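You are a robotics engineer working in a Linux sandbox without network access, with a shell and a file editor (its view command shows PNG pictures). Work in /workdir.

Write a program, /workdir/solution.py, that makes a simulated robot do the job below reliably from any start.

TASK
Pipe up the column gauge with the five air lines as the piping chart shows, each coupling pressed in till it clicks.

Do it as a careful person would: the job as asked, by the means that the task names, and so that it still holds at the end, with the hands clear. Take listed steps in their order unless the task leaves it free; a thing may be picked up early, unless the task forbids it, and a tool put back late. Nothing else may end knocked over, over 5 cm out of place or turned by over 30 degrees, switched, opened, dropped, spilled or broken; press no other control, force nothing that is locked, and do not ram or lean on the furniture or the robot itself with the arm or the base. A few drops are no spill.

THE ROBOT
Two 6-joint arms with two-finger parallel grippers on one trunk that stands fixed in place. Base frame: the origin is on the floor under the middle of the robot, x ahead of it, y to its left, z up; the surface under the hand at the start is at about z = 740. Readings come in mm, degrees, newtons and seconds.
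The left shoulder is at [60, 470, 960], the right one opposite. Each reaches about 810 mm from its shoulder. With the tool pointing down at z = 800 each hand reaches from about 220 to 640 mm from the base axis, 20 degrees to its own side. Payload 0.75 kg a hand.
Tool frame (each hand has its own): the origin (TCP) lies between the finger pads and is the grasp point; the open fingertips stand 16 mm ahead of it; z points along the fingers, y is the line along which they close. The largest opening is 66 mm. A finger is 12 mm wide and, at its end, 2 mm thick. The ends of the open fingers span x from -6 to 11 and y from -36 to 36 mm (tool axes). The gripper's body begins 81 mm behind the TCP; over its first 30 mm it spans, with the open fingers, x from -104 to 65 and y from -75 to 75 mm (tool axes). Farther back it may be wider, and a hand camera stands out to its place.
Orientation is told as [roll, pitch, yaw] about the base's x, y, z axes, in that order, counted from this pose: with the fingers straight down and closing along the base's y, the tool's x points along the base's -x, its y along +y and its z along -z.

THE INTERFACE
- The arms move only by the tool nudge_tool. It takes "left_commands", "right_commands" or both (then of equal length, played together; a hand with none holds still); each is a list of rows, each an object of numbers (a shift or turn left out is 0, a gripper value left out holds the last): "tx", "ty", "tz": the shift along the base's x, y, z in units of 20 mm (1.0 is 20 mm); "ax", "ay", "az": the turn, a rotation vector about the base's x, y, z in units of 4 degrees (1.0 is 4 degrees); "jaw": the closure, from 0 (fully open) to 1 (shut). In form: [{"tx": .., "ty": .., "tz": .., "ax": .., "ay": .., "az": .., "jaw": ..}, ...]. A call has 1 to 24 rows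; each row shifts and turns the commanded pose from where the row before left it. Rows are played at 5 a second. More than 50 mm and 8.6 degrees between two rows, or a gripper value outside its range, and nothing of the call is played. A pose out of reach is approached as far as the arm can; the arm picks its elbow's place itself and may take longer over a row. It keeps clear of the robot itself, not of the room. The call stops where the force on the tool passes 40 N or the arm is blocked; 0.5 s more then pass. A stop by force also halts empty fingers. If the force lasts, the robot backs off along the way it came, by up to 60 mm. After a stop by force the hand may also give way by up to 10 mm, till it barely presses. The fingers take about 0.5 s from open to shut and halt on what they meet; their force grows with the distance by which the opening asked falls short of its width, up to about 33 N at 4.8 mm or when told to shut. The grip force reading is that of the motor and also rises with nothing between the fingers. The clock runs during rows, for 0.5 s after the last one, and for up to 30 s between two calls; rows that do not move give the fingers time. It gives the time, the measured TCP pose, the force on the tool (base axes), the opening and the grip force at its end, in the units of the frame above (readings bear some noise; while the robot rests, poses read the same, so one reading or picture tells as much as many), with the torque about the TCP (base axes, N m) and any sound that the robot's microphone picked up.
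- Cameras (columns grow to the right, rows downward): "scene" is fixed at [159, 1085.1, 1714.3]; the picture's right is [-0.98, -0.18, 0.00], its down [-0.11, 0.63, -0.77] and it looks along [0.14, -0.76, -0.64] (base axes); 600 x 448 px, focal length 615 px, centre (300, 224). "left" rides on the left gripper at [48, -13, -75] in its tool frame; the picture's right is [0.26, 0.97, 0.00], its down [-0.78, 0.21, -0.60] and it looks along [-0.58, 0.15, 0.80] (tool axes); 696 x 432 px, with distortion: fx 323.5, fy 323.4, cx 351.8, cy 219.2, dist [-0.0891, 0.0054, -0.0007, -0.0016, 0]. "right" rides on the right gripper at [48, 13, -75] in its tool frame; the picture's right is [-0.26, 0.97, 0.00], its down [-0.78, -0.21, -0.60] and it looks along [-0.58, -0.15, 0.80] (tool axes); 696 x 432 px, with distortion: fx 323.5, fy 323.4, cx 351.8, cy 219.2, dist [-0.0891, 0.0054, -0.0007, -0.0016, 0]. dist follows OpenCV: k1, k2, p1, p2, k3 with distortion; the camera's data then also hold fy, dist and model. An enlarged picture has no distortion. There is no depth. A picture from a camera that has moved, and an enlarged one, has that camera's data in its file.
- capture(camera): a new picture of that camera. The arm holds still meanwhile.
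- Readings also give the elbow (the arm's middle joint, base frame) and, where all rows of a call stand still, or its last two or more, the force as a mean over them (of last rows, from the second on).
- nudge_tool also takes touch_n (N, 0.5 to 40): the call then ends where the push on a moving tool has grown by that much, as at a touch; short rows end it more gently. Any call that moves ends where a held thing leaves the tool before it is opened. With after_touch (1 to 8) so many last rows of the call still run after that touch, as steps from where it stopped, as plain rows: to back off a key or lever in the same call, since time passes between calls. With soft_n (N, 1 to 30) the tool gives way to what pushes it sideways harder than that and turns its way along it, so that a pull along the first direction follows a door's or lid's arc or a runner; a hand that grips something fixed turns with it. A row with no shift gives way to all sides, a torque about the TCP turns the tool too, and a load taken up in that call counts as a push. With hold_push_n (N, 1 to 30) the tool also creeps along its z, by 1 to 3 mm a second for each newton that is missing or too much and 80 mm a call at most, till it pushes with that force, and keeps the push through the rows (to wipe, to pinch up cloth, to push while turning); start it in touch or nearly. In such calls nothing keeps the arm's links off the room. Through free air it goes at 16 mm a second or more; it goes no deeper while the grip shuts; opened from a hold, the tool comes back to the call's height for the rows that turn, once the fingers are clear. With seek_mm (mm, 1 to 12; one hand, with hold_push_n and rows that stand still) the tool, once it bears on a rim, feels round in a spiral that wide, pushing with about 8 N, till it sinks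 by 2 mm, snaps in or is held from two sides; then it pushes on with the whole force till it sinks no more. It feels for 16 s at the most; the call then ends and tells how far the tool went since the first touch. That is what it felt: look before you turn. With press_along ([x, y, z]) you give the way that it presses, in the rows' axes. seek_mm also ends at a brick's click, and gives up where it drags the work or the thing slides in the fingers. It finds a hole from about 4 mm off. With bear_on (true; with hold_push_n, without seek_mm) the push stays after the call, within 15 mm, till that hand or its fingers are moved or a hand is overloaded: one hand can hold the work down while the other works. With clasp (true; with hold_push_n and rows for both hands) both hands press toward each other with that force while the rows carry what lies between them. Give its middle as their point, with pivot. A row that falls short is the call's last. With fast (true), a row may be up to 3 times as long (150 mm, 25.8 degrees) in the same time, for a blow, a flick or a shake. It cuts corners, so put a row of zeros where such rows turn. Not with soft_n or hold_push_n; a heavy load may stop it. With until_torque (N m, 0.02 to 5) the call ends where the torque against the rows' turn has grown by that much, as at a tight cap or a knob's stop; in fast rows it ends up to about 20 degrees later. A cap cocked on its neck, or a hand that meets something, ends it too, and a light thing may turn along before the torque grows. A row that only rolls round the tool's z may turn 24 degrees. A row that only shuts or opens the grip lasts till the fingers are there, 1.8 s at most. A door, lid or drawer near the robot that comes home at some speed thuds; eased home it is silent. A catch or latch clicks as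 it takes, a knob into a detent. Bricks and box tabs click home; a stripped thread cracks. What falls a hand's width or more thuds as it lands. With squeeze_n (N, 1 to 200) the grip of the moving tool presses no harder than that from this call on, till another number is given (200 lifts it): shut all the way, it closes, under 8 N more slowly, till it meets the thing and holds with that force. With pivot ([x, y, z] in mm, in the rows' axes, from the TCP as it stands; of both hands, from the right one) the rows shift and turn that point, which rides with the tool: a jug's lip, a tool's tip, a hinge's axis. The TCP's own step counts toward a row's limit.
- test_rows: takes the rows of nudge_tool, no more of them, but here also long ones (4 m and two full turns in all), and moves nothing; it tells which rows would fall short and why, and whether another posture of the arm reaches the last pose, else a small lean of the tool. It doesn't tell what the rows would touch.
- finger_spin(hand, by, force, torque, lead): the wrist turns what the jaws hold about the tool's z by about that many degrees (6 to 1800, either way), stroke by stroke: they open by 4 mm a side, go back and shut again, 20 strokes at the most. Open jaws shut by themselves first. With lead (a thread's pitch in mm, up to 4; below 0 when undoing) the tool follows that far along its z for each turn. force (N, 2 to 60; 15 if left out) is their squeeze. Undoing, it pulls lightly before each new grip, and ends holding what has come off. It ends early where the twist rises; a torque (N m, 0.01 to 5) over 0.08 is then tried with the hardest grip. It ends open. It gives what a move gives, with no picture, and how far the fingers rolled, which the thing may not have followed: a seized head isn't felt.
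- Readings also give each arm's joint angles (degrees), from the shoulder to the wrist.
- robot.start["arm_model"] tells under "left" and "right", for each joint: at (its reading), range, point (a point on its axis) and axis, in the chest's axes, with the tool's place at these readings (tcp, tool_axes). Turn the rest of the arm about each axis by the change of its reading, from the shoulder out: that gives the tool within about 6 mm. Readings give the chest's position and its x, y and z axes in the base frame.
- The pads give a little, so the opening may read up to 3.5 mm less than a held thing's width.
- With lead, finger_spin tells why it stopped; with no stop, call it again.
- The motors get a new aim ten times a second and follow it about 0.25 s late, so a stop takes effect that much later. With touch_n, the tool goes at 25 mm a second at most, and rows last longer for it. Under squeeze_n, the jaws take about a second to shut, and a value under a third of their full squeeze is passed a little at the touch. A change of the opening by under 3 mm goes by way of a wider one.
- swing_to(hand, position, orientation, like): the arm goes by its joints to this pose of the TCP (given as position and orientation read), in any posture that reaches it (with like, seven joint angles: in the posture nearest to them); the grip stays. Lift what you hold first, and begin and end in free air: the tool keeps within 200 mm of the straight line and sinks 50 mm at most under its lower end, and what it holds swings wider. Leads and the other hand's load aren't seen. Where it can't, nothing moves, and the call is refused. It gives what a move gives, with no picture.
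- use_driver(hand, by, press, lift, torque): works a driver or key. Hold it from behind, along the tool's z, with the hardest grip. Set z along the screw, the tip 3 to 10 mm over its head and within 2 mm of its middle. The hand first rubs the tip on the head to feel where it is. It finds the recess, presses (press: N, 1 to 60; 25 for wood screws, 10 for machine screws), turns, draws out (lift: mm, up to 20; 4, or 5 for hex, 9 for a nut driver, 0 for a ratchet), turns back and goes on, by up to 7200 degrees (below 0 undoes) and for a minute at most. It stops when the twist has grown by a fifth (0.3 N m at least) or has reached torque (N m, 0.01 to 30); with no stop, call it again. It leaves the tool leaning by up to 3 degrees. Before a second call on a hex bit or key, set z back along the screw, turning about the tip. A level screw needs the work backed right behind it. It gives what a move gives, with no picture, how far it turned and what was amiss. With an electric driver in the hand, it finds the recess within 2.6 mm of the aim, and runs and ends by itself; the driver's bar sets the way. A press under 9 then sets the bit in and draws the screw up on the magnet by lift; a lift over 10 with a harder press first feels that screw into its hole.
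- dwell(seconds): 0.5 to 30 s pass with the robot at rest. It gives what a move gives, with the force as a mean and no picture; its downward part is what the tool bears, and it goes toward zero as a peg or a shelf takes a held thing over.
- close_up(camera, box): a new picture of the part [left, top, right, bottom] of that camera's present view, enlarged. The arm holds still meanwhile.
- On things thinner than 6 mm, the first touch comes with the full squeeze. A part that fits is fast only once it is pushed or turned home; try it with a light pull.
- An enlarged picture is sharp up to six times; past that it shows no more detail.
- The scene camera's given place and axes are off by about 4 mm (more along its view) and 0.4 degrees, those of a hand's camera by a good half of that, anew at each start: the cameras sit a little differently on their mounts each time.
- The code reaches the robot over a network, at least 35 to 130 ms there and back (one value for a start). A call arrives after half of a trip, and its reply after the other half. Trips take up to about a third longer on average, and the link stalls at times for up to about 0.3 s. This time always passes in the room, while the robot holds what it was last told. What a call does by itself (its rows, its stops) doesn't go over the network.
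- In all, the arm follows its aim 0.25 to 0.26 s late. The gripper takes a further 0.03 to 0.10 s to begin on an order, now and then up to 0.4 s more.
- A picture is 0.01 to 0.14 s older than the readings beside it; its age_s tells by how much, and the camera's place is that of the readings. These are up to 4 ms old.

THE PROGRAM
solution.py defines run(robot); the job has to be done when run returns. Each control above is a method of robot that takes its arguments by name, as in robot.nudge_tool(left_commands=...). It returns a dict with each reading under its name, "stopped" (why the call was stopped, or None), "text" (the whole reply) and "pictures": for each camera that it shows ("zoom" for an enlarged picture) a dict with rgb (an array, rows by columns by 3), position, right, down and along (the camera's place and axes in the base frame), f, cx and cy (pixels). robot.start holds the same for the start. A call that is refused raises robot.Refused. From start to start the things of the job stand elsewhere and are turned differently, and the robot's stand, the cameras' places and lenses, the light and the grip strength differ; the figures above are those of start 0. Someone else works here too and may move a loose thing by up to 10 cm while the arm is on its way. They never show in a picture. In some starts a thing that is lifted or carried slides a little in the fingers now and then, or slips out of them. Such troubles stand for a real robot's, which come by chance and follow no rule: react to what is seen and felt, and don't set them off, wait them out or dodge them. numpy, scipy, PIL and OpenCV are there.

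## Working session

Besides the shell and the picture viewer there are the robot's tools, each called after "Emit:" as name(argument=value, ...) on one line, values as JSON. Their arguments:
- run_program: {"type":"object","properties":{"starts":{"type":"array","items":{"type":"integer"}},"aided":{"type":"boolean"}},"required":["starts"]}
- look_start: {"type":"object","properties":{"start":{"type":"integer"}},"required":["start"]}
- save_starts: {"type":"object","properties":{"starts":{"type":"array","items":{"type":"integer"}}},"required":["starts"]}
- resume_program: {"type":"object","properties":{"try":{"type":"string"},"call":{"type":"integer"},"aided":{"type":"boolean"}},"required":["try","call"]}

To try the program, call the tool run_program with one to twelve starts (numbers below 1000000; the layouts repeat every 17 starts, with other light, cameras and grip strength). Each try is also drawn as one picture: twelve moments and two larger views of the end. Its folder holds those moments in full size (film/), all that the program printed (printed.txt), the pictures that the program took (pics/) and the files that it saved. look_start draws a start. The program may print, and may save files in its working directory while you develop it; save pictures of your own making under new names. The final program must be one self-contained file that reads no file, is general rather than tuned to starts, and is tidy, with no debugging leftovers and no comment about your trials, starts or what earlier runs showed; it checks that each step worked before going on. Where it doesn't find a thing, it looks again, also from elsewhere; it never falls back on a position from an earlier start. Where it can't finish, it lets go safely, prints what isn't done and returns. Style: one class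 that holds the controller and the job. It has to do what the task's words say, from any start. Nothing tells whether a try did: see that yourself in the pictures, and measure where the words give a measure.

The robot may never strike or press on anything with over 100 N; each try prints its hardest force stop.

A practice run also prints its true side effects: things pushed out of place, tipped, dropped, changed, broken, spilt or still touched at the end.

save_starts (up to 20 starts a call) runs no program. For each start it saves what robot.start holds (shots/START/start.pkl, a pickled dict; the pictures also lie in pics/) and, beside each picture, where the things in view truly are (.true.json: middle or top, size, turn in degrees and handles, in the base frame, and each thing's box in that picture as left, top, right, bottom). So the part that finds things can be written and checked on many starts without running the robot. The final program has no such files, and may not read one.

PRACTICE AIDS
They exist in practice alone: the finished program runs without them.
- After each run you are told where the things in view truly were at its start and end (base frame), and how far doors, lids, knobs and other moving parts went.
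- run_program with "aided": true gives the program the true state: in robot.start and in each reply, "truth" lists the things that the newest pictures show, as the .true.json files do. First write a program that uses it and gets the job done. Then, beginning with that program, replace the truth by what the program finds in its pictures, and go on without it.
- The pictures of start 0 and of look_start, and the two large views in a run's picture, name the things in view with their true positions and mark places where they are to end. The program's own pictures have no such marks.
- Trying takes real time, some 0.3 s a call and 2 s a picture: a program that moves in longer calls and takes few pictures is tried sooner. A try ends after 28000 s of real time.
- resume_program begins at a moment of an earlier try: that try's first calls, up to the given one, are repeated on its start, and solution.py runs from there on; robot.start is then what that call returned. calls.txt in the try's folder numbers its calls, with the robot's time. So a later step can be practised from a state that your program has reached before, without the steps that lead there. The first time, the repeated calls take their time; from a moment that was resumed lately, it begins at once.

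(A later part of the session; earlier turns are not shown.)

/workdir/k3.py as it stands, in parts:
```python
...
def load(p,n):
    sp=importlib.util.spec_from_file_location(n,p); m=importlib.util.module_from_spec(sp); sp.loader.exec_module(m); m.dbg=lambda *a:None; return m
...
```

```bash
cd /workdir; sed -n 341,680p src/c_job.py
```

```text
            axes = tool_axes(yaw, GRIP_LEAN - 90)
            tcp = self.port(port) + 28 * UP - 10 * level(yaw + 180)
            there = posture(hand, tcp, axes)
            for ahead in (130, 100, 70):
                before = posture(hand, tcp + 50 * UP - ahead * self.row_axes[:, 0], axes)
                if there and before and before.reach > 230 and abs(there.spin - before.spin) < 60 and not self.collides(tcp, axes):
                    cost = (0.15 * abs(azimuth) + 0.6 * max(38 - there.bend, 0) + 0.5 * max(20 - before.bend, 0)
                            + 0.3 * max(there.reach - 550, 0) + 0.5 * max(abs(there.spin) - 155, 0) + 0.1 * (130 - ahead)
                            + 12 * sum(miss[:2] == (port, hand) and abs(wrap(miss[2] - yaw)) < 15 for miss in self.missed_ports))
                    if best is None or cost < best.cost:
                        best = SimpleNamespace(yaw=yaw, ahead=ahead, cost=cost)
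                    break
        return best

    def readiness(self, centre, yaw, ports, plugs):
        """The cost of taking a coupling from such a place straight to one of these ports; inf if no hand can."""
        costs = [np.inf]
        for hand in SIDE:
            ways = [plugs[hand, port].cost for port in ports if plugs[hand, port]]
            grip = ways and self.plan_grip(hand, centre, yaw)
            if grip:
                costs.append(grip.cost + min(ways))
        return min(costs)

    def spots(self):
        """Places on the table, well away from its edges and from the blocks."""
        return [self.row_origin + self.row_axes @ [x, y, LYING_Z - NUT_Z]
                for x in range(TABLE_FRONT + 45, -100, 35) for y in range(-490, 531, 40)]

    def prospect(self, colour, place, port, far_port, plugs):
        """How well the far end will lie once the first is in its port: the hose turns it and pushes it outward."""
        out = (place - self.port(port)) * [1, 1, 0]
        pushed = self.port(port) + unit(out) * (LINE_LENGTH[colour] - ARCH)
        brink = norm(out) < LINE_LENGTH[colour] - 150 and self.from_row(pushed)[0] < TABLE_FRONT + 25
        cramped = ramp(self.from_row(place)[0], BLOCK_FRONT - 60, BLOCK_FRONT - 30)
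        return min(self.readiness(place, bearing(out), [far_port], plugs), 40) + 80 * brink + 40 * cramped

    def plan_drag(self, hand, far, port, far_port, plugs):
        """Where the first end has to be carried on its way, so that the far end comes to lie well: (cost, place)."""
        length = LINE_LENGTH[far.colour]
        best = (np.inf, None)
        if norm((far.p - self.port(port))[:2]) < length - 60:
            best = (0.6 * self.prospect(far.colour, far.p, port, far_port, plugs), None)
        span = np.sqrt(length**2 - (CARRY_Z - LYING_Z)**2)
        for spot in self.spots():
            pull = norm(far.p - spot) - span
            lands, yaw = spot + span * unit(far.p - spot), bearing(far.p - spot)
            if pull < 20 or norm((lands - self.port(port))[:2]) > length - 90 or self.from_row(lands)[0] > -85:
                continue
            way = spot + (CARRY_Z - LYING_Z) * UP
            if 8 + pull / 25 < best[0] and posture(hand, way, tool_axes(yaw + 180, 0)):
                cost = (8 + pull / 25 + 0.6 * self.prospect(far.colour, lands, port, far_port, plugs)
                        + 4 * min(clutter(self.strands, far.colour, lands, 30), 4)
                        + 0.03 * max(self.from_row(way)[0] + 170, 0))
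                best = min(best, (cost, SimpleNamespace(p=way, yaw=yaw + 180)), key=lambda pair: pair[0])
        return best

    def anchor(self, end):
        """Where the rest of a line is seated or lies, and how far from there this end is best laid down."""
        length, tether = LINE_LENGTH[end.colour], self.tether(end.colour)
        others = [other.p for other in self.loose[end.colour] if other is not end]
        if tether or others:
            return (tether[0], tether[1] - ARCH) if tether else (others[0], length - 30)
        tip = np.r_[self.courses.get(end.colour, [end.p[:2]])[-1], LYING_Z]
        return tip, min(norm(end.p - tip) + 40, length)

    def plan_lay_down(self, hand, end, grip, plugs):
        """A clear place to which this hand can move a coupling and from which it can be plugged: (cost, place)."""
        free, tether = self.free_ports(end.colour), self.tether(end.colour)
        source, stretch = self.anchor(end)
        margin = 150 if len(self.loose[end.colour]) < len(free) == 2 else min(1.5 * end.tail, 130)
        best = (np.inf, None)
        for spot in self.spots():
            if norm(spot - end.p) < 45 + end.tail or tether and norm(spot - source) > tether[1] - 30:
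                continue
            cost = (norm(spot - end.p) / 40 + 0.05 * max(min(norm(spot - self.port(port)) for port in free) - 200, 0)
                    + 15 * sum(norm(spot - tried) < 50 for tried in self.moves[end.colour])
                    + 0.3 * max(TABLE_FRONT + margin - self.from_row(spot)[0], 0))
            natural = bearing(spot - source)
            cost += 0.15 * max(stretch - norm(spot - source), 0) + 0.3 * max(abs(wrap(natural - end.yaw)) - 90, 0)
            for twist in (0, 20, -20) if end.tail else (0, 30, -30, 60, -60):
                held = spot - end.tail * level(natural + twist)
                ahead = self.from_row(held)[0]
                if cost + abs(twist) / 10 > best[0] or not TABLE_FRONT + 30 < ahead < BLOCK_FRONT - 40:
                    continue
                there = self.plan_grip(hand, held, natural + twist, grip.lean, [grip.skew])
                if there:
                    unready = np.mean([min(self.readiness(spot, natural + twist / 3 + swing, free, plugs), 70) for swing in (-18, 18)])
                    total = cost + abs(twist) / 10 + there.cost + unready + 8 * min(clutter(self.strands, end.colour, spot, 35), 6)
                    place = SimpleNamespace(p=spot, held=held, yaw=natural + twist, unready=unready)
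                    best = min(best, (total, place), key=lambda pair: pair[0])
                    break
        return best

    def tether(self, colour):
        """The seated end of a line and how far from it the other end may be carried, or None."""
        for port in CHART[colour]:
            if port in self.seated:
                return self.port(port) + 30 * UP, LINE_LENGTH[colour] - 50
        return None

    def trouble(self, hand, end):
        """How badly a coupling lies: among other lines, poorly seen, or missed before."""
        misses = self.misses_at(end)
        crowding = 80 if end.clearance < 5 else 40 * ramp(end.clearance, 13, 8)
        return crowding + 20 * len(misses) + 15 * misses.count(hand) + 120 * max(0.55 - end.score, 0)

    def depth(self, colour):
        """Lines are taken from the top of the heap, so that none drags another along."""
        return (45 if len(self.free_ports(colour)) == 2 else 80) * min(sum(lower == colour for _, lower in self.crossings), 2)

    def hindrance(self, colour, port, far):
        """How much the hose would be in the way afterwards: slack on the table, or a loop across free ports."""
        if len(self.free_ports(colour)) == 1:
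            right, left = sorted(PORTS[name] for name in CHART[colour])
            return 18 * sum(right < PORTS[name] < left for name in PORTS if name not in self.seated)
        slack = LINE_LENGTH[colour] - norm((far.p - self.port(port))[:2]) if far else 0
        return 10 + 0.25 * max(slack - 130, 0) + 0.03 * max(-PORTS[port], 0)

    def plugging_steps(self, hand, end, plugs):
        grip, free = self.plan_grip(hand, end.p, end.yaw), self.free_ports(end.colour)
        far = next((other for other in self.loose[end.colour] if other is not end), None)
        for port in free:
            if not grip or not plugs[hand, port]:
                continue
            cost, drag = 0, None
            if len(free) == 2:
                far_port = free[1 - free.index(port)]
                cost, drag = self.plan_drag(hand, far, port, far_port, plugs) if far else (60, None)
                cost += 25 * bool(far and (end.p - far.p) @ (self.port(port) - self.port(far_port)) < 0)
            cost += self.trouble(hand, end) + grip.cost + 0.5 * plugs[hand, port].cost
            cost += 15 * sum(miss[0] == port for miss in self.missed_ports)
            rank = self.depth(end.colour) + self.hindrance(end.colour, port, far)
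            yield SimpleNamespace(cost=cost, rank=rank, hand=hand, end=end, grip=grip, port=port, plan=plugs[hand, port], drag=drag)

    def moving_steps(self, hand, end, plugs):
        """A coupling may be moved with any grip; among other lines, by a block or after a miss an upright one is surest."""
        upright = (0, 18, GRIP_LEAN, -15)
        leans = upright if self.misses_at(end) or end.clearance < 11 or end.tail else (GRIP_LEAN, 18, 0, -15)
        free = self.free_ports(end.colour)
        lone = len(self.loose[end.colour]) < len(free) == 2
        unready = np.inf if end.tail else self.readiness(end.p, end.yaw, free, plugs) + self.trouble(hand, end)
        for about in (0, 180):
            for tilt, lean in (*product([0], leans), *product([GRIP_TILT], upright)):
                grip = self.plan_grip(hand, end.p, end.yaw, lean, about + np.array([0, 10, -10]), tilt)
                cost, spot = self.plan_lay_down(hand, end, grip, plugs) if grip else (np.inf, None)
                if spot:
                    needless = max(lone, ramp(unready, 25, 15), 0.6 * ramp(unready - spot.unready, 20, 0))
                    cost = 45 + 0.7 * self.trouble(hand, end) + grip.cost + 0.5 * cost + about / 20 + 60 * needless
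                    rank = 0.5 * self.depth(end.colour) + 15 * len(self.moves[end.colour])
                    yield SimpleNamespace(cost=cost, rank=rank, hand=hand, end=end, grip=grip, port=None, spot=spot)
                    break

    def hose_grips(self, colour):
        """Places on a hose by which its far end can be fetched; each stands in for a coupling with that tail."""
        course = self.courses.get(colour, np.zeros((0, 2)))
        start = ARCH - 20 if self.tether(colour) else 17
        for k in range(len(course) - 25, 10, -25):
            along = start + np.linalg.norm(np.diff(course[:k:5], axis=0), axis=1).sum()
            p, yaw = np.r_[course[k], LYING_Z], bearing(course[k + 10] - course[k - 10])
            tail = max(LINE_LENGTH[colour] - along, 40)
            if TABLE_FRONT + 20 < self.from_row(p)[0] < BLOCK_FRONT - 30 and along > 2.4 * start and tail < 260:
                yield SimpleNamespace(colour=colour, p=p, yaw=yaw, tail=tail, score=0.5 - tail / 800,
                                      clearance=clearance(self.strands, colour, p, yaw) - 4)

    def choose(self):
        """The next step: plug a coupling that lies well, else move one to a better place, if need be by its hose."""
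        plugs = {(hand, port): self.plan_plug(hand, port) for hand in SIDE for port in PORTS}

        def steps_of(kind, ends):
            return [step for end in ends for hand in SIDE for step in kind(hand, end, plugs) if step.cost < np.inf]

        steps = steps_of(self.plugging_steps, self.ends())
        if not any(step.cost + self.depth(step.end.colour) < 45 for step in steps):
            steps += steps_of(self.moving_steps, self.ends())
            for colour in CHART:
                usable = {id(step.end) for step in steps if step.end.colour == colour and len(self.misses_at(step.end)) < 3}
                if len(usable) < min(len(self.free_ports(colour)), 1):
                    steps += steps_of(self.moving_steps, self.hose_grips(colour))
        dbg_steps(self, steps)  #D
        return min(steps, key=lambda step: step.cost + step.rank, default=None)

    # ------------------------------------------------------------------------------------------ handling

    def locate_lying(self, hand, end):
        """Find a coupling anew, from over the place where it was seen; None if it is gone."""
        view = self.picture_of(hand, end.p + 67 * STAR[[0, 1, 3, 4]])
        top = top_view(view, end.p[2])
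        found = [other for other in find_couplings(top, end.colour) if norm(other.p - end.p) < 65]
        if not found:
            dbg_top(self, top, found, save=True)  #D
            return None
        best = max(found, key=lambda other: other.score - 0.003 * norm(other.p - end.p))
        dbg("   lying %.2f" % best.score, best.p - end.p)  #D
        return best if fit_lying(view, best, range(-14, 15, 7), 3) or best.score > 0.5 else None

    def approach(self, hand, end, grip):
        tcp, axes = grip_pose(end.p, end.yaw, grip)
        over = np.r_[tcp[:2] - 1.8 * grip.tilt * self.row_axes[:2, 0], CARRY_Z - 20]
        if grip.tilt:
            return self.travel(hand, over - [60, 0, 0], end.yaw + grip.skew, grip.lean, opening=FULL_OPENING) and self.move(hand, over, axes, rest=1)
        return self.travel(hand, over, end.yaw + grip.skew, grip.lean, opening=FULL_OPENING)

    def hover(self, hand, end, grip):
        """Bring the open fingers close over a lying coupling. Gives the tool's pose for gripping it, or None."""
        for _ in range(3):
            if not self.approach(hand, end, grip):
                return None
            planned, end = end, self.locate_lying(hand, end)
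            if end and norm((end.p - planned.p)[:2]) < 35 and abs(wrap(end.yaw - planned.yaw)) < 20:
                break
            if not (end and self.plan_grip(hand, end.p, end.yaw, grip.lean, [grip.skew], grip.tilt)):
                return None
        tcp, axes = grip_pose(end.p, end.yaw, grip)
        self.move(hand, tcp + 55 * UP, axes, opening=LOOK_OPENING)
        self.come_down(hand, tcp, axes, (42, 32) if grip.tilt else (35, 22), within=2.5, touch_n=18)
        if self.reading["stopped"]: dbg("   hover touch", self.pose(hand)[0] - tcp, self.reading[hand + "_contact_force"])  #D
        if norm((self.pose(hand)[0] - tcp)[:2]) > 12:
            return None
        view = self.picture_of(hand, end.p + 34 * STAR[[0, 1, 3, 4]])
        if not fit_lying(view, end, (-4, 0, 4), 8):
            fit_lying(view, end, (-10, -5, 0, 5, 10), 17)
        return grip_pose(end.p, end.yaw, grip)

    def pick(self, hand, end, grip):
        """Grip a lying coupling, sliding the fingers down close beside it, and lift it. True if it is held."""
        goal = self.hover(hand, end, grip)
        if not goal:
            return False
        tcp, axes = goal
        if grip.tilt:
            tcp = self.rake(hand, tcp, axes)
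        elif not (self.move(hand, tcp + 18 * UP, axes, opening=PICK_OPENING, rest=1)
                  and self.come_down(hand, tcp, axes, (13, 8), within=1.2, touch_n=15)):
            return False
        self.set_fingers(hand, SNUG_OPENING)
        for touch in (6, 11):
            self.move(hand, tcp - 5 * UP, axes, step=5, touch_n=touch)
            dbg("   touch", self.pose(hand)[0] - tcp, self.reading["stopped"] is not None, self.reading[hand + "_contact_force"])  #D
            if self.pose(hand)[0][2] < tcp[2] + 3:
                break
        if self.pose(hand)[0][2] > tcp[2] + 7:
            return False
        self.set_fingers(hand, 0)
        dbg("   width", self.opening(hand))  #D
        lifted = self.holds(hand) and self.rise(hand, step=15) and self.holds(hand)
        if not lifted: dbg("   then", self.opening(hand))  #D
        return lifted

    def rake(self, hand, tcp, axes):
        """Slide the fingers down a block's front and draw the coupling between them away from it. Gives the new place."""
        front = -self.row_axes[:, 0]
        self.come_down(hand, tcp + 14 * front, axes, (30, 20), within=2.5, opening=WIDE_OPENING)
        for ahead, height in ((10, 15), (7, 13), (4, 12), (2, 11)):
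            free = self.move(hand, tcp + ahead * front + height * UP, touch_n=8)
            dbg("   rake in", self.pose(hand)[0] - tcp, free, self.reading[hand + "_contact_force"])  #D
            if not free:
                break
        for touch in (7, 10, 13):
            self.shift(hand, (tcp[2] - 2 - self.pose(hand)[0][2]) * UP, step=5, touch_n=touch)
            dbg("   rake down", self.pose(hand)[0] - tcp, self.reading["stopped"] is None, self.reading[hand + "_contact_force"])  #D
            if self.pose(hand)[0][2] < tcp[2] + 4:
                break
        self.shift(hand, 35 * front, step=6)
        dbg("   rake out", self.pose(hand)[0] - tcp, self.reading[hand + "_contact_force"])  #D
        return np.r_[self.pose(hand)[0][:2], tcp[2]]

    def pick_hose(self, hand, end, grip):
        """Grip a hose where it lies on the table. True if the fingers have shut on nothing thicker."""
        if not self.approach(hand, end, grip):
            return False
        place = end.p
        for height in (45, 30):
            top = top_view(self.picture_of(hand, place + 45 * STAR[[0, 1, 3, 4]]), TABLE_Z + 3)
            points = find_strands(top)[end.colour]
            dbg_top(self, top, [], save=True)  #D
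            if len(points) < 10:
                return False
            nearest = points[cdist(points, [place[:2]]).argmin()]
            place = np.r_[points[cdist(points, [nearest])[:, 0] < 8].mean(0), LYING_Z]
            tcp, axes = grip_pose(place, end.yaw, grip)
            dbg("   hose", place - end.p)  #D
            if norm(place - end.p) > 40 or not self.come_down(hand, tcp, axes, (height + 10, height), within=2):
                return False
        self.set_fingers(hand, WIDE_OPENING)
        self.come_down(hand, tcp, axes, (18,), touch_n=10)
        for touch in (6, 9):
            self.move(hand, tcp - 18 * UP, axes, step=5, touch_n=touch)
            dbg("   touch", self.pose(hand)[0] - tcp, self.reading["stopped"] is not None, self.reading[hand + "_contact_force"])  #D
        self.set_fingers(hand, 0)
        dbg("   width", self.opening(hand))  #D
        dbg_hand(self, hand, tcp)  #D
        return self.opening(hand) < HOSE_OPENING

    def swing_hose(self, hand, end, spot, grip):
        """Lift a gripped hose till its tail hangs free, swing it over the table and lower it there, all gently."""
        (start, start_axes), (tcp, axes) = self.pose(hand), grip_pose(spot.held, spot.yaw, grip)
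        lift, tether = np.clip(end.tail + 15, 120, 250) * UP, self.tether(end.colour)
        for p, R in ((start + lift, start_axes), (tcp + lift, axes), (tcp + 25 * UP, axes)):
            if tether:
                out = p - tether[0]
                room = np.sqrt(max((tether[1] - end.tail - 20)**2 - out[2]**2, 120**2))
                p[:2] -= out[:2] * max(1 - room / norm(out[:2]), 0)
            done = self.move(hand, p, R, step=15, touch_n=20)
            dbg("   swing", done, self.pose(hand)[0] - p, self.reading[hand + "_contact_force"]); dbg_scene(self, p - 50 * UP, 280)  #D
            if not done:
                break
        self.set_fingers(hand, FULL_OPENING)
        self.shift(hand, 130 * UP, step=15, touch_n=20)

    def lay_down(self, hand, spot, grip, tether):
        tcp, axes = grip_pose(spot.held, spot.yaw, variant(grip, tilt=0))
        if self.travel(hand, np.r_[tcp[:2], CARRY_Z], spot.yaw + grip.skew, grip.lean, tether, step=30):
            self.move(hand, tcp + 25 * UP, axes, step=20)
            self.move(hand, tcp - 10 * UP, step=5, touch_n=6)

    def measure_held(self, hand):
        """See how the coupling sits in the fingers. False if it can't be pressed in like that."""
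        tcp, axes = self.pose(hand)
        nominal, middle = NOMINAL_HOLD[1], np.array([0, 0, 11.6])
        frame = np.r_[middle + 31 * nominal[:, 2] + 9 * STAR, middle - 4 * nominal[:, 2] + 7 * STAR]
        view = self.picture_of(hand, tcp + frame @ axes.T)
        swivels = [view.axes @ nominal @ turn([0, swivel, 0]) for swivel in range(-18, 19, 6)]
        fits = []
        for back in (GRIP_BACK, 0):
            groups = [[(view.tcp + view.axes @ [0, 0, z] + back * R[:, 2], R) for R in swivels] for z in range(5, 18, 3)]
            fits.append(fit_coupling(view, groups, 7))
            if fits[0].share > 0.6:
                break
        fit = max(fits, key=lambda fit: fit.share)
        held = (fit.p - view.tcp) @ view.axes, view.axes.T @ fit.R
        dbg("   held %.2f" % fit.share, held[0], turn_of(held[1]))  #D
        if fit.share > 0.45:
            self.held = held
        return fit.share > 0.5 and norm(turn_of(nominal.T @ held[1])) < 18

    def nose(self):
        """The tip of the held coupling, in the tool frame."""
        return self.held[0] + HALF_LENGTH * self.held[1][:, 2]
```

```bash
cd /workdir; sed -n 681,1020p src/c_job.py; cat src/d_dev.py
```

```text
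    def locate_port(self, hand, guess, span):
        """Look at a port's nut: where the nose has to go, how level things seem to lean, if a hose is in the way."""
        tcp, axes = self.pose(hand)
        points = guess.p - 3 * UP + (10 + span) * STAR
        if span < 8:
            points = np.r_[points, tcp + axes @ self.held[0] + 5 * STAR]
        view = self.picture_of(hand, points)
        if span < 8:
            before = view.tcp + view.axes @ self.held[0], view.axes @ self.held[1]
            fit = fit_outline(view, coupling_outline, before, HELD_LEEWAY)
            dbg("   drift %.2f" % fit.share, (fit.p - before[0]) @ view.axes, turn_of(before[1].T @ fit.R))  #D
            if fit.share > 0.45:
                self.held = (fit.p - view.tcp) @ view.axes, view.axes.T @ fit.R
            elif not self.measure_held(hand):
                return None
        nut = fit_nut(view, guess.p, guess.leaning @ self.row_axes, span)
        dbg("   nut %.2f" % nut.share, nut.p - guess.p, turn_of(nut.R))  #D
        if nut.share < 0.55 or norm(nut.p - guess.p) > 1.3 * span + 5:
            return None
        leaning = nut.R @ self.row_axes.T
        tip = view.tcp + view.axes @ self.nose()
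        covered = span < 20 and hose_at_nut(view, nut, tip)
        if covered > 0.45: dbg("   covered %.2f" % covered)  #D
        # A poor fit is unsure of the distance, so along the line of sight it is weighed against the guess.
        ray, doubt = unit(nut.p - view.p), 0.5 + 7 * max(0.88 - nut.share, 0)
        place = nut.p + ray * ((guess.p - nut.p) @ ray) * doubt**2 / (doubt**2 + guess.doubt**2 + 2.5)
        return SimpleNamespace(p=tip + (place - tip) @ leaning, leaning=leaning, doubt=doubt, covered=covered > 0.62)

    def aim(self, hand, place, leaning):
        """The tool's pose with the nose's tip at a place and the coupling upright."""
        axes = self.pose(hand)[1]
        axes = turn(np.degrees(np.cross(axes @ self.held[1][:, 2], -leaning[:, 2]))) @ axes
        return place - axes @ self.nose(), axes

    def line_up(self, hand, port, plan, tether=None):
        over = self.port(port) - plan.ahead * self.row_axes[:, 0] + 80 * UP
        return self.travel(hand, over, plan.yaw, GRIP_LEAN - 90, tether, step=30)

    def sightings(self, hand, port, plan, span):
        """Look for a port's nut from three sides in turn, near where this hand found the nearest other port."""
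        known = self.port_offsets[hand]
        place = self.port(port) + (known[min(known, key=lambda other: abs(PORTS[other] - PORTS[port]))] if known else 0)
        frame = np.array([level(plan.yaw), level(plan.yaw + 90), UP]).T
        for stand in ((18 + span, 16, 24), (18 + span, -16, 24), (span, 0, 30)):
            if not self.move(hand, *self.aim(hand, place + frame @ stand, np.eye(3)), step=25, rest=2):
                return
            seen = self.locate_port(hand, SimpleNamespace(p=place, leaning=np.eye(3), doubt=span), span)
            if seen:
                dbg("   port off", seen.p - self.port(port), seen.p - place)  #D
                yield seen

    def sight_port(self, hand, port, plan):
        return next(self.sightings(hand, port, plan, 15), None)

    def align(self, hand):
        """Learn how far off the hand is in the posture for pressing, at a port that can't be taken for another."""
        offsets, self.held = self.port_offsets[hand], NOMINAL_HOLD
        for port in LONE_PORTS[hand]:
            plan = self.plan_plug(hand, port)
            if offsets or port in self.seated or not (plan and self.line_up(hand, port, plan)):
                continue
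            dbg("   ALIGN", hand, port)  #D
            for seen in self.sightings(hand, port, plan, 35):
                offsets[port] = seen.p - self.port(port)
                again = self.sight_port(hand, port, plan)
                if again:
                    offsets[port] = again.p - self.port(port)
                    break
                offsets.clear()
            self.line_up(hand, port, plan)

    def plug(self, step):
        """Carry the held coupling to its port, coming from the front, and press it in. True if it stays there."""
        hand, port = step.hand, step.port
        sweeps, presses, tried = 0, 0, any(miss[0] == port for miss in self.missed_ports)
        for _ in range(3):
            if not (self.line_up(hand, port, step.plan, self.tether(step.end.colour)) and self.holds(hand)):
                return False
            seen = self.measure_held(hand) and self.sight_port(hand, port, step.plan)
            if seen:
                break
            self.missed_ports.append((port, hand, step.plan.yaw))
            self.rise(hand, TABLE_Z + 115)
            step.plan = self.plan_plug(hand, port)
        while seen and presses < 4:
            if not (self.come_down(hand, *self.aim(hand, seen.p, seen.leaning), (18, 11), within=2.5) and self.holds(hand)):
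                return False
            seen = (self.locate_port(hand, seen, 5) or seen.covered and sweeps < 3 and seen
                    or self.sight_port(hand, port, step.plan))
            if not seen or seen.covered and sweeps >= 3 and not tried:
                return False
            if seen.covered and sweeps < 3 or presses > sweeps + 1:
                self.sweep(hand, seen, (-1)**sweeps * SIDE[hand])
                sweeps += 1
            elif self.press_in(step, seen):
                self.port_offsets[hand][port] = seen.p - self.port(port)
                return True
            elif not (self.holds(hand) and self.measure_held(hand)):
                return False
            else:
                presses += 1
        return False

    def sweep(self, hand, seen, side):
        """Draw the nose past the nut, toward the front and then across, to push off a hose that lies on it."""
        for stroke in ([(17, 18), (-38, 18)], [(-19, 22), (-19, -23)]):
            start, stop = seen.p + (np.array(stroke) * [1, side]) @ self.row_axes[:, :2].T
            self.come_down(hand, *self.aim(hand, start, seen.leaning), (18, 6, -3), within=2, touch_n=12)
            self.move(hand, *self.aim(hand, stop - 3 * UP, seen.leaning), step=8)
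            self.shift(hand, 22 * UP, step=10)
        dbg("   swept", side)  #D

    def press_in(self, step, seen):
        """Press the coupling in by the grip and then, if it hasn't clicked, by its collar. True if it is in."""
        hand = step.hand
        mouth, axes = self.aim(hand, seen.p, seen.leaning)
        self.clicked = False
        entered = self.insert(hand, mouth, axes)
        if self.clicked:
            return True
        if not entered or self.holds(hand) and not self.in_socket(hand, seen):
            self.move(hand, mouth + 15 * UP, step=6)
            dbg("   pulled", self.pose(hand)[0] - mouth, self.reading[hand + "_contact_force"])  #D
            if not entered or self.holds(hand) and self.pose(hand)[0][2] > mouth[2]:
                return False
        collar = mouth + (axes @ (self.nose() - FINGER_CORNER)) @ seen.leaning + (2 * HALF_LENGTH - 9) * UP
        step.stand = SimpleNamespace(collar=collar, axes=axes, leaning=seen.leaning, onward=-level(step.plan.yaw))
        return self.finish(step)

    def finish(self, step):
        """Push home a coupling that stands in its socket; if it won't click, draw it out. True if it stays there."""
        hand, stand = step.hand, step.stand
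        for overlap, hardest in ((3, 24), (6, 30), (4, 30)):
            self.locate_collar(hand, stand)
            self.push_home(hand, stand.collar + overlap * stand.onward, stand.axes, hardest)
            if self.clicked:
                return True
        if self.draw_out(hand, stand) or not self.locate_collar(hand, stand):
            return False
        self.unlatched[step.port] = step
        return True

    def insert(self, hand, mouth, axes):
        """Lower the nose into the socket, feeling round for it if need be, and press. False if it didn't enter."""
        def sunk():
            return mouth[2] - self.pose(hand)[0][2]

        self.come_down(hand, mouth, axes, (7, 4))
        force = idle = self.felt(hand)
        for _ in range(12):
            if self.clicked or sunk() > 5.5 or force[2] > idle[2] + 7:
                break
            if force[2] < idle[2] + 2.5:
                aside = (mouth - self.pose(hand)[0]) * [1, 1, 0] * (sunk() < 0)
                force = self.felt(hand, row_of(aside - 2 * UP, 0 * UP))
            else:
                force = self.bear(hand, self.nose(), force, np.r_[idle[:2], force[2] + 2])
            dbg("      in", self.pose(hand)[0] - mouth, force - idle)  #D
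        if -2.3 < sunk() < 4.5 and not self.clicked:
            self.call("nudge_tool", **{hand + "_commands": [{}] * 3}, press_along=[0, 0, -1], hold_push_n=9, seek_mm=4)
            force = self.felt(hand)
            dbg("   seek", self.clicked, self.pose(hand)[0] - mouth, force)  #D
        entered = sunk() > 4.5 and norm((mouth - self.pose(hand)[0])[:2]) < 6.5
        self.press(hand, self.nose(), force, idle, GRIP_PUSH if entered else 0, 16 - sunk())
        return entered

    def press(self, hand, point, force, idle, hardest, deepest):
        """Press down ever harder, with no force sideways, till it clicks; then ease off."""
        start = self.pose(hand)[0]
        for _ in range(16):
            went = self.pose(hand)[0] - start
            if self.clicked or force[2] > hardest or -went[2] > deepest or norm(went[:2]) > 5:
                break
            force = self.bear(hand, point, force, np.r_[idle[:2] / 2, force[2] + 4])
            dbg("      pr", self.pose(hand)[0] - start, force)  #D
        dbg("   press", self.clicked, _, self.pose(hand)[0] - start, force)  #D
        for _ in range(3):
            if norm(force - idle) > 5:
                force = self.bear(hand, point, force, idle)

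    def in_socket(self, hand, seen):
        """Whether the held coupling stands upright in the socket, deep enough to stay when it is let go."""
        self.measure_held(hand)
        tcp, axes = self.pose(hand)
        tip, tilt = tcp + axes @ self.nose() - seen.p, np.degrees(norm((axes @ self.held[1][:, 2] @ seen.leaning)[:2]))
        dbg("   socket", tip, tilt)  #D
        return norm(tip[:2]) < 7 and tip[2] < -5 and tilt < 12

    def locate_collar(self, hand, stand):
        """Look from over it at a coupling that stands in a socket, and note where its collar is. False if not seen."""
        self.set_fingers(hand, WIDE_OPENING)
        self.come_down(hand, stand.collar, stand.axes, (12, 7), within=3)
        tcp, axes = self.pose(hand)
        middle = tcp + axes @ FINGER_CORNER + stand.leaning @ (stand.collar - tcp - HALF_LENGTH * UP)
        view = self.picture_of(hand, middle + np.r_[13 * STAR + 16 * UP, 13 * STAR - 12 * UP])
        upright = stand.leaning @ np.diag([1, -1, -1])
        fit = fit_coupling(view, along_sight(view, middle, upright, (-8, -4, 0, 4, 8)), 9)
        corner = view.tcp + view.axes @ FINGER_CORNER
        collar = view.tcp + (fit.p - HALF_LENGTH * fit.R[:, 2] - corner) @ stand.leaning
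        dbg("   collar %.2f" % fit.share, collar - stand.collar, turn_of(upright.T @ fit.R))  #D
        if fit.share > 0.5:
            stand.collar = collar
        return fit.share > 0.4

    def push_home(self, hand, collar, axes, hardest):
        """Push on the back of the collar, with a finger on each side of the hose; this can't slide as a grip does."""
        self.come_down(hand, collar, axes, (7,))
        self.set_fingers(hand, HOSE_OPENING)
        self.come_down(hand, collar, axes, (3,))
        force = idle = self.felt(hand)
        for _ in range(8):
            miss = collar - self.pose(hand)[0]
            if self.clicked or force[2] > idle[2] + 5 or miss[2] > 6:
                break
            force = self.felt(hand, row_of(miss * [0.5, 0.5, 0] - 2.5 * UP, 0 * UP))
        dbg("   top", self.pose(hand)[0] - collar, force)  #D
        self.press(hand, FINGER_CORNER, force, idle, hardest, 10)

    def draw_out(self, hand, stand):
        """Take hold of a coupling that stands in its socket and lift it out. True if it is free in the fingers."""
        self.locate_collar(hand, stand)
        tcp = stand.collar + 3 * stand.onward - 22 * UP
        self.come_down(hand, tcp, stand.axes, (14, 6, 0), within=1.5)
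        self.set_fingers(hand, 0)
        dbg("   again", self.opening(hand))  #D
        for _ in range(2):
            if self.holds(hand):
                self.move(hand, tcp + 24 * UP, step=6)
        dbg("   drawn", self.pose(hand)[0] - tcp, self.reading[hand + "_contact_force"], self.opening(hand))  #D
        if self.holds(hand) and self.pose(hand)[0][2] > tcp[2] + 16:
            return True
        self.move(hand, tcp + 2 * UP, step=6, touch_n=10)
        return False

    def let_go(self, hand):
        """Open the fingers and draw them back along their length, out from under any hose."""
        self.set_fingers(hand, 30)
        axes = self.pose(hand)[1]
        self.shift(hand, -45 * axes[:, 2], step=15)
        self.shift(hand, -45 * axes[:, 2], step=25)
        self.rise(hand)

    def put_back(self, hand, end, grip):
        """Lay a coupling that couldn't be plugged on the table again."""
        self.rise(hand, TABLE_Z + 115)
        ahead = self.from_row(self.pose(hand)[0])[0]
        self.shift(hand, -self.row_axes[:, 0] * max(ahead + 100, 0), step=25)
        if self.holds(hand):
            plugs = {(other, port): self.plan_plug(other, port) for other in SIDE for port in CHART[end.colour]}
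            spot = self.plan_lay_down(hand, end, grip, plugs)[1] or variant(end, held=end.p)
            self.lay_down(hand, spot, grip, self.tether(end.colour))

    def conclude(self, step, plugged):
        if plugged:
            self.seated[step.port], self.moves[step.end.colour] = step.end.colour, []
            if len(self.free_ports(step.end.colour)) == 1: dbg_scene(self, self.port(step.port) + [-80, 0, 50], 260)  #D
        else:
            dbg("  PLUG FAILED", self.opening(step.hand))  #D
            dbg_scene(self, self.port(step.port))  #D
            self.missed_ports.append((step.port, step.hand, step.plan.yaw))
            if self.holds(step.hand):
                self.put_back(step.hand, step.end, step.grip)

    def carry_out(self, step):
        hand, end, tether = step.hand, step.end, self.tether(step.end.colour)
        self.park(OTHER[hand])
        if step.port and not self.port_offsets[hand]:
            self.align(hand)
        if not (self.pick_hose if end.tail else self.pick)(hand, end, step.grip):
            dbg("  PICK FAILED")  #D
            self.missed_grips.append((end.colour, end.p, hand))
        elif step.port is None:
            self.moves[end.colour].append(step.spot.p)
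            if end.tail:
                return self.swing_hose(hand, end, step.spot, step.grip)
            self.lay_down(hand, step.spot, step.grip, tether)
        else:
            if step.drag:
                self.travel(hand, step.drag.p, step.drag.yaw, 0, step=25)
            self.conclude(step, self.holds(hand) and self.plug(step))
        self.let_go(hand)

    def latch(self, port):
        """Go back to a coupling that stuck in its socket; what was caught under it may be gone by now."""
        step = self.unlatched.pop(port)
        hand, self.clicked = step.hand, False
        del self.seated[port]
        dbg("STEP", hand, "latch", port)  #D
        self.park(OTHER[hand])
        self.set_fingers(hand, LOOK_OPENING)
        self.line_up(hand, port, step.plan)
        self.move(hand, step.stand.collar + 12 * UP, step.stand.axes, step=15)
        self.conclude(step, self.finish(step) or self.holds(hand) and self.plug(step))
        self.let_go(hand)

    # ------------------------------------------------------------------------------------------ the job

    def progress(self):
        return len(self.seated) - len(self.unlatched)

    def pipe_up(self):
        fruitless = 0
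        while self.progress() < len(PORTS) and fruitless < 10:
            before = self.progress()
            self.survey(fruitless)
            step = self.choose()
            if step:
                self.carry_out(step)
            elif self.unlatched:
                self.latch(next(iter(self.unlatched)))
            if self.popped:
                self.check_seated()
            fruitless = 0 if self.progress() > before else fruitless + 1

    def run(self):
        try:
            for hand in SIDE:
                self.calibrate(hand)
            if self.find_ports():
                self.pipe_up()
            else:
                print("The row of ports was not found.")
        except self.robot.Refused as refusal:
            print(f"The robot refused a call: {refusal}")
            for hand in filter(self.holds, SIDE):
                self.let_go(hand)
        for hand in SIDE:
            self.park(hand)
        for port in self.unlatched:
            print(f"Not done: the coupling in port {port} has not clicked.")
        for colour in filter(self.free_ports, CHART):
            print(f"Not done: the {colour} line is not in port {' or '.join(self.free_ports(colour))}.")


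def run(robot):
    GaugePiper(robot).run()


# ---- development only ----
import pickle, time, traceback
np.set_printoptions(precision=1, suppress=True, linewidth=200)
DEV = SimpleNamespace(n=0, pic=0, truth={}, me=None, tops=[], t0=time.time(), states=[])
def dbg(*a):
    with open('log.txt', 'a') as f: print(*[('%.1f' % x if isinstance(x, float) else x) for x in a], file=f)
def dbg_call(me, name, args, reply):
    DEV.n += 1; DEV.me = me
    if reply.get('truth') is not None and name in ('close_up', 'capture'): DEV.seen = reply['truth']; DEV.all = getattr(DEV, 'all', []) + reply['truth']
    s = reply.get('stopped')
    if s and 'touch_n' not in args and 'seek_mm' not in args: dbg('   STOP call', DEV.n, s[:110])
    if 'out of reach' in reply.get('text', ''): dbg('   REACH call', DEV.n, [l for l in reply['text'].split('\n') if 'out of reach' in l][0][:120])
    if reply.get('heard') and reply['heard'] != 'snap': dbg('   HEARD call', DEV.n, reply['heard'])
def dbg_fit(view, fit):
    pixels, good = fit.pixels, fit.good
    if getattr(view, 'im', None) is None: view.im = view.rgb[..., ::-1].copy()
    for u, g in zip(pixels, good): cv2.circle(view.im, (int(np.clip(u[0], -99, 999) * 16), int(np.clip(u[1], -99, 999) * 16)), 14, (0, 255, 0) if g else (0, 0, 255), -1, cv2.LINE_AA, 4)
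    cv2.putText(view.im, str(DEV.n), (5, 22), 0, .7, (255, 0, 255), 2)
    cv2.imwrite('fit%03d.jpg' % DEV.n, view.im)
def dbg_top(me, top, found, save=False):
    if save: cv2.imwrite('lost%03d.jpg' % DEV.n, top.rgb[::-1, ::-1, ::-1].astype(np.uint8))
    else: DEV.tops.append(top)
def dbg_survey(me, whole, tops):
    im = whole.rgb[::-1, ::-1, ::-1].astype(np.uint8).copy(); lo = whole.corner; px = lambda p: (int(1239 - p[1] + lo[1]), int(289 - p[0] + lo[0])); out = []
    for c, ends in me.loose.items():
        for e in ends:
            cv2.line(im, px(e.p + 24 * level(e.yaw)), px(e.p + 45 * level(e.yaw)), (255, 0, 255), 1); cv2.putText(im, '%s%.1f/%.0f' % (c[:3], e.score, e.clearance), px(e.p + [-22, 30, 0]), 0, .4, (255, 0, 255), 1)
            T = [t['centre'] for t in getattr(DEV, 'all', []) if t['name'] == c + ' coupling']
            out.append('%s(%.0f,%.0f,%.0f s%.2f c%.0f%s)' % (c[:3], *e.p[:2], e.yaw, e.score, e.clearance, ' e%.0f' % min(norm(e.p - t) for t in T) if T else ''))
    DEV.all = []
    for c, course in me.courses.items():
        for p in course[::12]: cv2.circle(im, px(p + [8, 0]), 1, (255, 0, 255), -1)
    cv2.putText(im, str(DEV.n), (5, 22), 0, .7, (255, 0, 255), 2); cv2.imwrite('map%03d.jpg' % DEV.n, im)
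    dbg('SURVEY call', DEV.n, 't=%.0f real %.0f' % (me.reading['clock'], time.time() - DEV.t0), *out, *['%s>%s' % (a[:3], b[:3]) for a, b in me.crossings])
    pickle.dump({k: v for k, v in me.__dict__.items() if k not in ('robot', 'reading')}, open('state%03d.pkl' % DEV.n, 'wb'))
def dbg_steps(me, steps):
    for s in sorted(steps, key=lambda s: s.cost + s.rank)[:1]:
        dbg('STEP', s.hand, s.end.colour, s.end.p[:2], '->', s.port or (s.spot and (s.spot.p[:2], round(s.spot.yaw))), 'cost', float(s.cost), 'rank', s.rank, 'lean', s.grip.lean, 'skew', s.grip.skew, 'tilt', s.grip.tilt, 'tail', round(s.end.tail),
            *(('az', float(wrap(s.plan.yaw - 180)), 'ahead', s.plan.ahead, 'drag', s.drag and s.drag.p[:2]) if s.port else ()))
def dbg_scene(me, X, half=130):
    v = DEV.scene; u = project(v, X); w = min(v.f[0] * half / ((X - v.p) @ v.R[:, 2]), 299); h = w * 448 / 600; u = np.clip(u, [w, h], [600 - w, 448 - h])
    r = me.call('close_up', camera='scene', box=[float(b) for b in (u[0] - w, u[1] - h, u[0] + w, u[1] + h)]); cv2.imwrite('scene%03d.jpg' % DEV.n, r['pictures']['zoom']['rgb'][..., ::-1])
def dbg_hand(me, hand, X):
    v = me.picture_of(hand, X + 45 * STAR); cv2.imwrite('lost%03d.jpg' % DEV.n, v.rgb[..., ::-1])
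def dbg_seated(me, view):
    top = top_view(view, NUT_Z); find_nuts(top); out = []
    for port in PORTS:
        i, j = (me.port(port)[:2] - top.corner).astype(int)
        if 20 < i < top.seen.shape[0] - 20 and 20 < j < top.seen.shape[1] - 20 and top.seen[i, j]:
            out.append('%s%s:%.2f' % (port, '*' * (port in me.seated), top.score[i - 20:i + 21, j - 20:j + 21].max()))
    dbg('SEATED', *out)
def run(robot):
    DEV.scene = make_view(robot.start['pictures']['scene'])
    me = GaugePiper(robot)
    try:
        me.run()
        n = len(me.seated); me.check_seated(); me.survey()
        dbg('RESULT', n, len(me.seated), 'misses', len(me.missed_grips), len(me.missed_ports)); print('RESULT', n, len(me.seated), 'misses', len(me.missed_grips), len(me.missed_ports))
    except Exception: dbg(traceback.format_exc()); print(traceback.format_exc())
```

```bash
cd /workdir; cat ed.py; cp -r src src_v6; awk 'length>130 && !/#D$/ {print FILENAME": "FNR": "length}' src/a_geometry.py src/b_vision.py src/c_job.py; awk 'length>120 && !/#D$/' src/a_geometry.py src/b_vision.py src/c_job.py | wc -l; ls shots | head -30; python3 - <<'E'
import json,glob
f=sorted(glob.glob('/workdir/shots/0/**/*.true.json',recursive=True))
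print(f)
t=json.load(open(f[-1]))
print(json.dumps(t)[:1500])
E
```

```text
def sub(path, old, new, count=1):
    s=open(path).read(); assert old in s, old[:60]; open(path,'w').write(s.replace(old,new,count))
def between(path, a, b, new):
    s=open(path).read(); i=s.index(a); j=s.index(b,i); open(path,'w').write(s[:i]+new+s[j:])
A,B,C,D='src/a_geometry.py','src/b_vision.py','src/c_job.py','src/d_dev.py'
src/b_vision.py: 319: 133
src/b_vision.py: 328: 134
src/b_vision.py: 334: 140
src/b_vision.py: 408: 141
src/c_job.py: 199: 134
src/c_job.py: 214: 135
src/c_job.py: 346: 131
src/c_job.py: 428: 135
src/c_job.py: 429: 131
src/c_job.py: 474: 132
src/c_job.py: 541: 149
34
0
1
10
102
103
104
105
106
107
108
109
11
110
111
112
114
12
13
14
15
16
18
19
2
204
205
206
207
208
209
['/workdir/shots/0/pics/000_left.true.json', '/workdir/shots/0/pics/000_right.true.json', '/workdir/shots/0/pics/000_scene.true.json']
{"time_s": 0.0, "things": [{"name": "black air line", "centre": [349.0, 240.0, 743.0], "corners": [[324.0, 91.0, 747.0], [324.0, 91.0, 747.0], [375.0, 389.0, 747.0], [375.0, 389.0, 747.0]], "top_z": 747.0, "box": [250, 269, 303, 371]}, {"name": "black coupling", "centre": [378.0, 409.0, 747.0], "size": [14.0, 14.0, 43.0], "yaw": -12.0, "tilt": 90, "foot_top_z": [740.0, 754.0], "box": [240, 371, 253, 391]}, {"name": "black coupling", "centre": [321.0, 71.0, 747.0], "size": [14.0, 14.0, 43.0], "yaw": -12.0, "tilt": 90, "foot_top_z": [740.0, 754.0], "box": [300, 257, 310, 272]}, {"name": "blue air line", "centre": [350.0, -181.0, 743.0], "corners": [[328.0, -23.0, 747.0], [375.0, -339.0, 747.0], [375.0, -339.0, 747.0], [328.0, -23.0, 747.0]], "top_z": 747.0, "box": [307, 162, 315, 235]}, {"name": "blue coupling", "centre": [328.0, -2.0, 747.0], "size": [14.0, 14.0, 43.0], "yaw":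 10.0, "tilt": 90, "foot_top_z": [740.0, 754.0], "box": [304, 235, 312, 249]}, {"name": "blue coupling", "centre": [378.0, -359.0, 747.0], "size": [14.0, 14.0, 43.0], "yaw": 2.0, "tilt": 90, "foot_top_z": [740.0, 754.0], "box": [308, 154, 313, 164]}, {"name": "yellow air line", "centre": [421.0, -67.0, 742.0], "corners": [[413.0, -326.0, 747.0], [413.0, -326.0, 747.0], [441.0, 192.0, 747.0], [441.0, 192.0, 747.0]], "top_z": 747.0, "box": [242, 164, 297, 293]}, {"name": "yellow coupling", "centre": [441.0, 213.0, 747.0], "size": [14.0, 14.0, 43.0], "yaw": -6.0, "tilt": 90, "foot_top_z": [740.0, 754.0], "bo
```

View /workdir/start0/pics/000_scene.png

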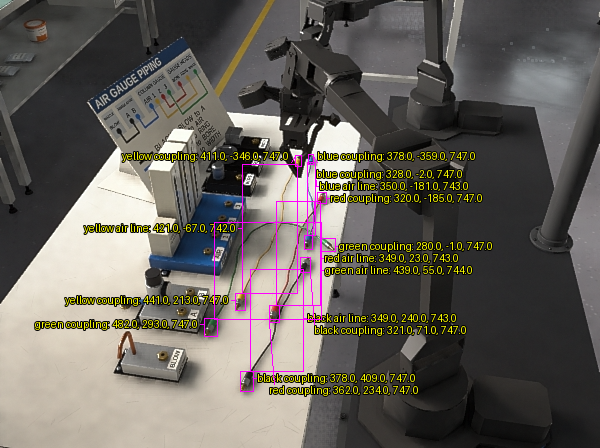

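```bash
cd /workdir; python3 - <<'E'
import json,glob
t=json.load(open('/workdir/shots/0/pics/000_scene.true.json'))
for th in t['things']: print({k:v for k,v in th.items() if k not in('corners',)})
print([k for k in t])
E
ls runs | tail -5; ls runs/036* | head -20; cat rep.py
```

```text
{'name': 'black air line', 'centre': [349.0, 240.0, 743.0], 'top_z': 747.0, 'box': [250, 269, 303, 371]}
{'name': 'black coupling', 'centre': [378.0, 409.0, 747.0], 'size': [14.0, 14.0, 43.0], 'yaw': -12.0, 'tilt': 90, 'foot_top_z': [740.0, 754.0], 'box': [240, 371, 253, 391]}
{'name': 'black coupling', 'centre': [321.0, 71.0, 747.0], 'size': [14.0, 14.0, 43.0], 'yaw': -12.0, 'tilt': 90, 'foot_top_z': [740.0, 754.0], 'box': [300, 257, 310, 272]}
{'name': 'blue air line', 'centre': [350.0, -181.0, 743.0], 'top_z': 747.0, 'box': [307, 162, 315, 235]}
{'name': 'blue coupling', 'centre': [328.0, -2.0, 747.0], 'size': [14.0, 14.0, 43.0], 'yaw': 10.0, 'tilt': 90, 'foot_top_z': [740.0, 754.0], 'box': [304, 235, 312, 249]}
{'name': 'blue coupling', 'centre': [378.0, -359.0, 747.0], 'size': [14.0, 14.0, 43.0], 'yaw': 2.0, 'tilt': 90, 'foot_top_z': [740.0, 754.0], 'box': [308, 154, 313, 164]}
{'name': 'yellow air line', 'centre': [421.0, -67.0, 742.0], 'top_z': 747.0, 'box': [242, 164, 297, 293]}
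{'name': 'yellow coupling', 'centre': [441.0, 213.0, 747.0], 'size': [14.0, 14.0, 43.0], 'yaw': -6.0, 'tilt': 90, 'foot_top_z': [740.0, 754.0], 'box': [235, 293, 245, 310]}
{'name': 'yellow coupling', 'centre': [411.0, -346.0, 747.0], 'size': [14.0, 14.0, 43.0], 'yaw': -10.0, 'tilt': 90, 'foot_top_z': [740.0, 754.0], 'box': [295, 155, 301, 166]}
{'name': 'red air line', 'centre': [349.0, 23.0, 743.0], 'top_z': 748.0, 'box': [276, 201, 320, 305]}
{'name': 'red coupling', 'centre': [362.0, 234.0, 747.0], 'size': [14.0, 14.0, 43.0], 'yaw': -7.0, 'tilt': 90, 'foot_top_z': [740.0, 754.0], 'box': [269, 305, 279, 322]}
{'name': 'red coupling', 'centre': [320.0, -185.0, 747.0], 'size': [14.0, 14.0, 43.0], 'yaw': -99.0, 'tilt': 88, 'foot_top_z': [739.0, 755.0], 'box': [317, 192, 326, 203]}
{'name': 'green air line', 'centre': [439.0, 55.0, 744.0], 'top_z': 749.0, 'box': [214, 222, 321, 319]}
{'name': 'green coupling', 'centre': [482.0, 293.0, 747.0], 'size': [14.0, 14.0, 43.0], 'yaw': -9.0, 'tilt': 90, 'foot_top_z': [740.0, 754.0], 'box': [204, 318, 217, 336]}
{'name': 'green coupling', 'centre': [280.0, -1.0, 747.0], 'size': [14.0, 14.0, 43.0], 'yaw': 141.0, 'tilt': 85, 'foot_top_z': [739.0, 756.0], 'box': [320, 238, 335, 251]}
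['time_s', 'things']
037_start14
037_start2
037_start326
037_start329
037_start46
runs/036_start318:
calls.txt
film
film.png
fit002.jpg
fit004.jpg
fit026.jpg
fit028.jpg
fit031.jpg
fit035.jpg
fit045.jpg
fit047.jpg
fit050.jpg
fit093.jpg
fit097.jpg
fit106.jpg
fit108.jpg
fit111.jpg
fit147.jpg
fit151.jpg
import sys,glob,re
def steps(run):
    out=[]; cur=None; n=0
    for l in open(run+'/log.txt'):
        if l.startswith('SURVEY'): n=int(l.split()[2]); cur=None
        elif l.startswith('STEP'): cur=[n,l.strip()]; out.append(cur)
        elif cur is not None: cur.append(l.strip())
    return out
def short(l): return re.sub(r'\[ ','[',re.sub(r' +',' ',l))
if __name__=='__main__':
    pat=sys.argv[1]; key=sys.argv[2]; tail=int(sys.argv[3]) if len(sys.argv)>3 else 2
    for run in sorted(glob.glob('runs/%s*'%pat) if '_' not in pat else ['runs/'+pat]):
        for s in steps(run):
            k=[i for i,l in enumerate(s[1:],1) if key in l]
            if k:
                w=s[1].split(); i=k[0]
                print(run.split('start')[1],s[0],w[1][0],w[2][:3],short(re.search(r'-> (.*?) cost',s[1]).group(1))[:5],'|',' | '.join(short(l)[:70] for l in s[max(2,i-tail):i+(key not in('PICK FAILED',))]))
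```

```bash
cd /workdir; python3 - <<'E'
import cv2,numpy as np
ims=[]
for s in range(17):
    im=cv2.imread(f'shots/{s}/pics/000_scene.png')
    ims.append(cv2.putText(cv2.resize(im[10:230,30:290],None,fx=1.3,fy=1.3,interpolation=cv2.INTER_CUBIC),str(s),(5,20),0,.7,(255,0,255),2))
ims.append(0*ims[0])
cv2.imwrite('v/m.jpg',np.vstack([np.hstack(ims[i:i+6]) for i in range(0,18,6)]))
E
```

```text
(no output)
```

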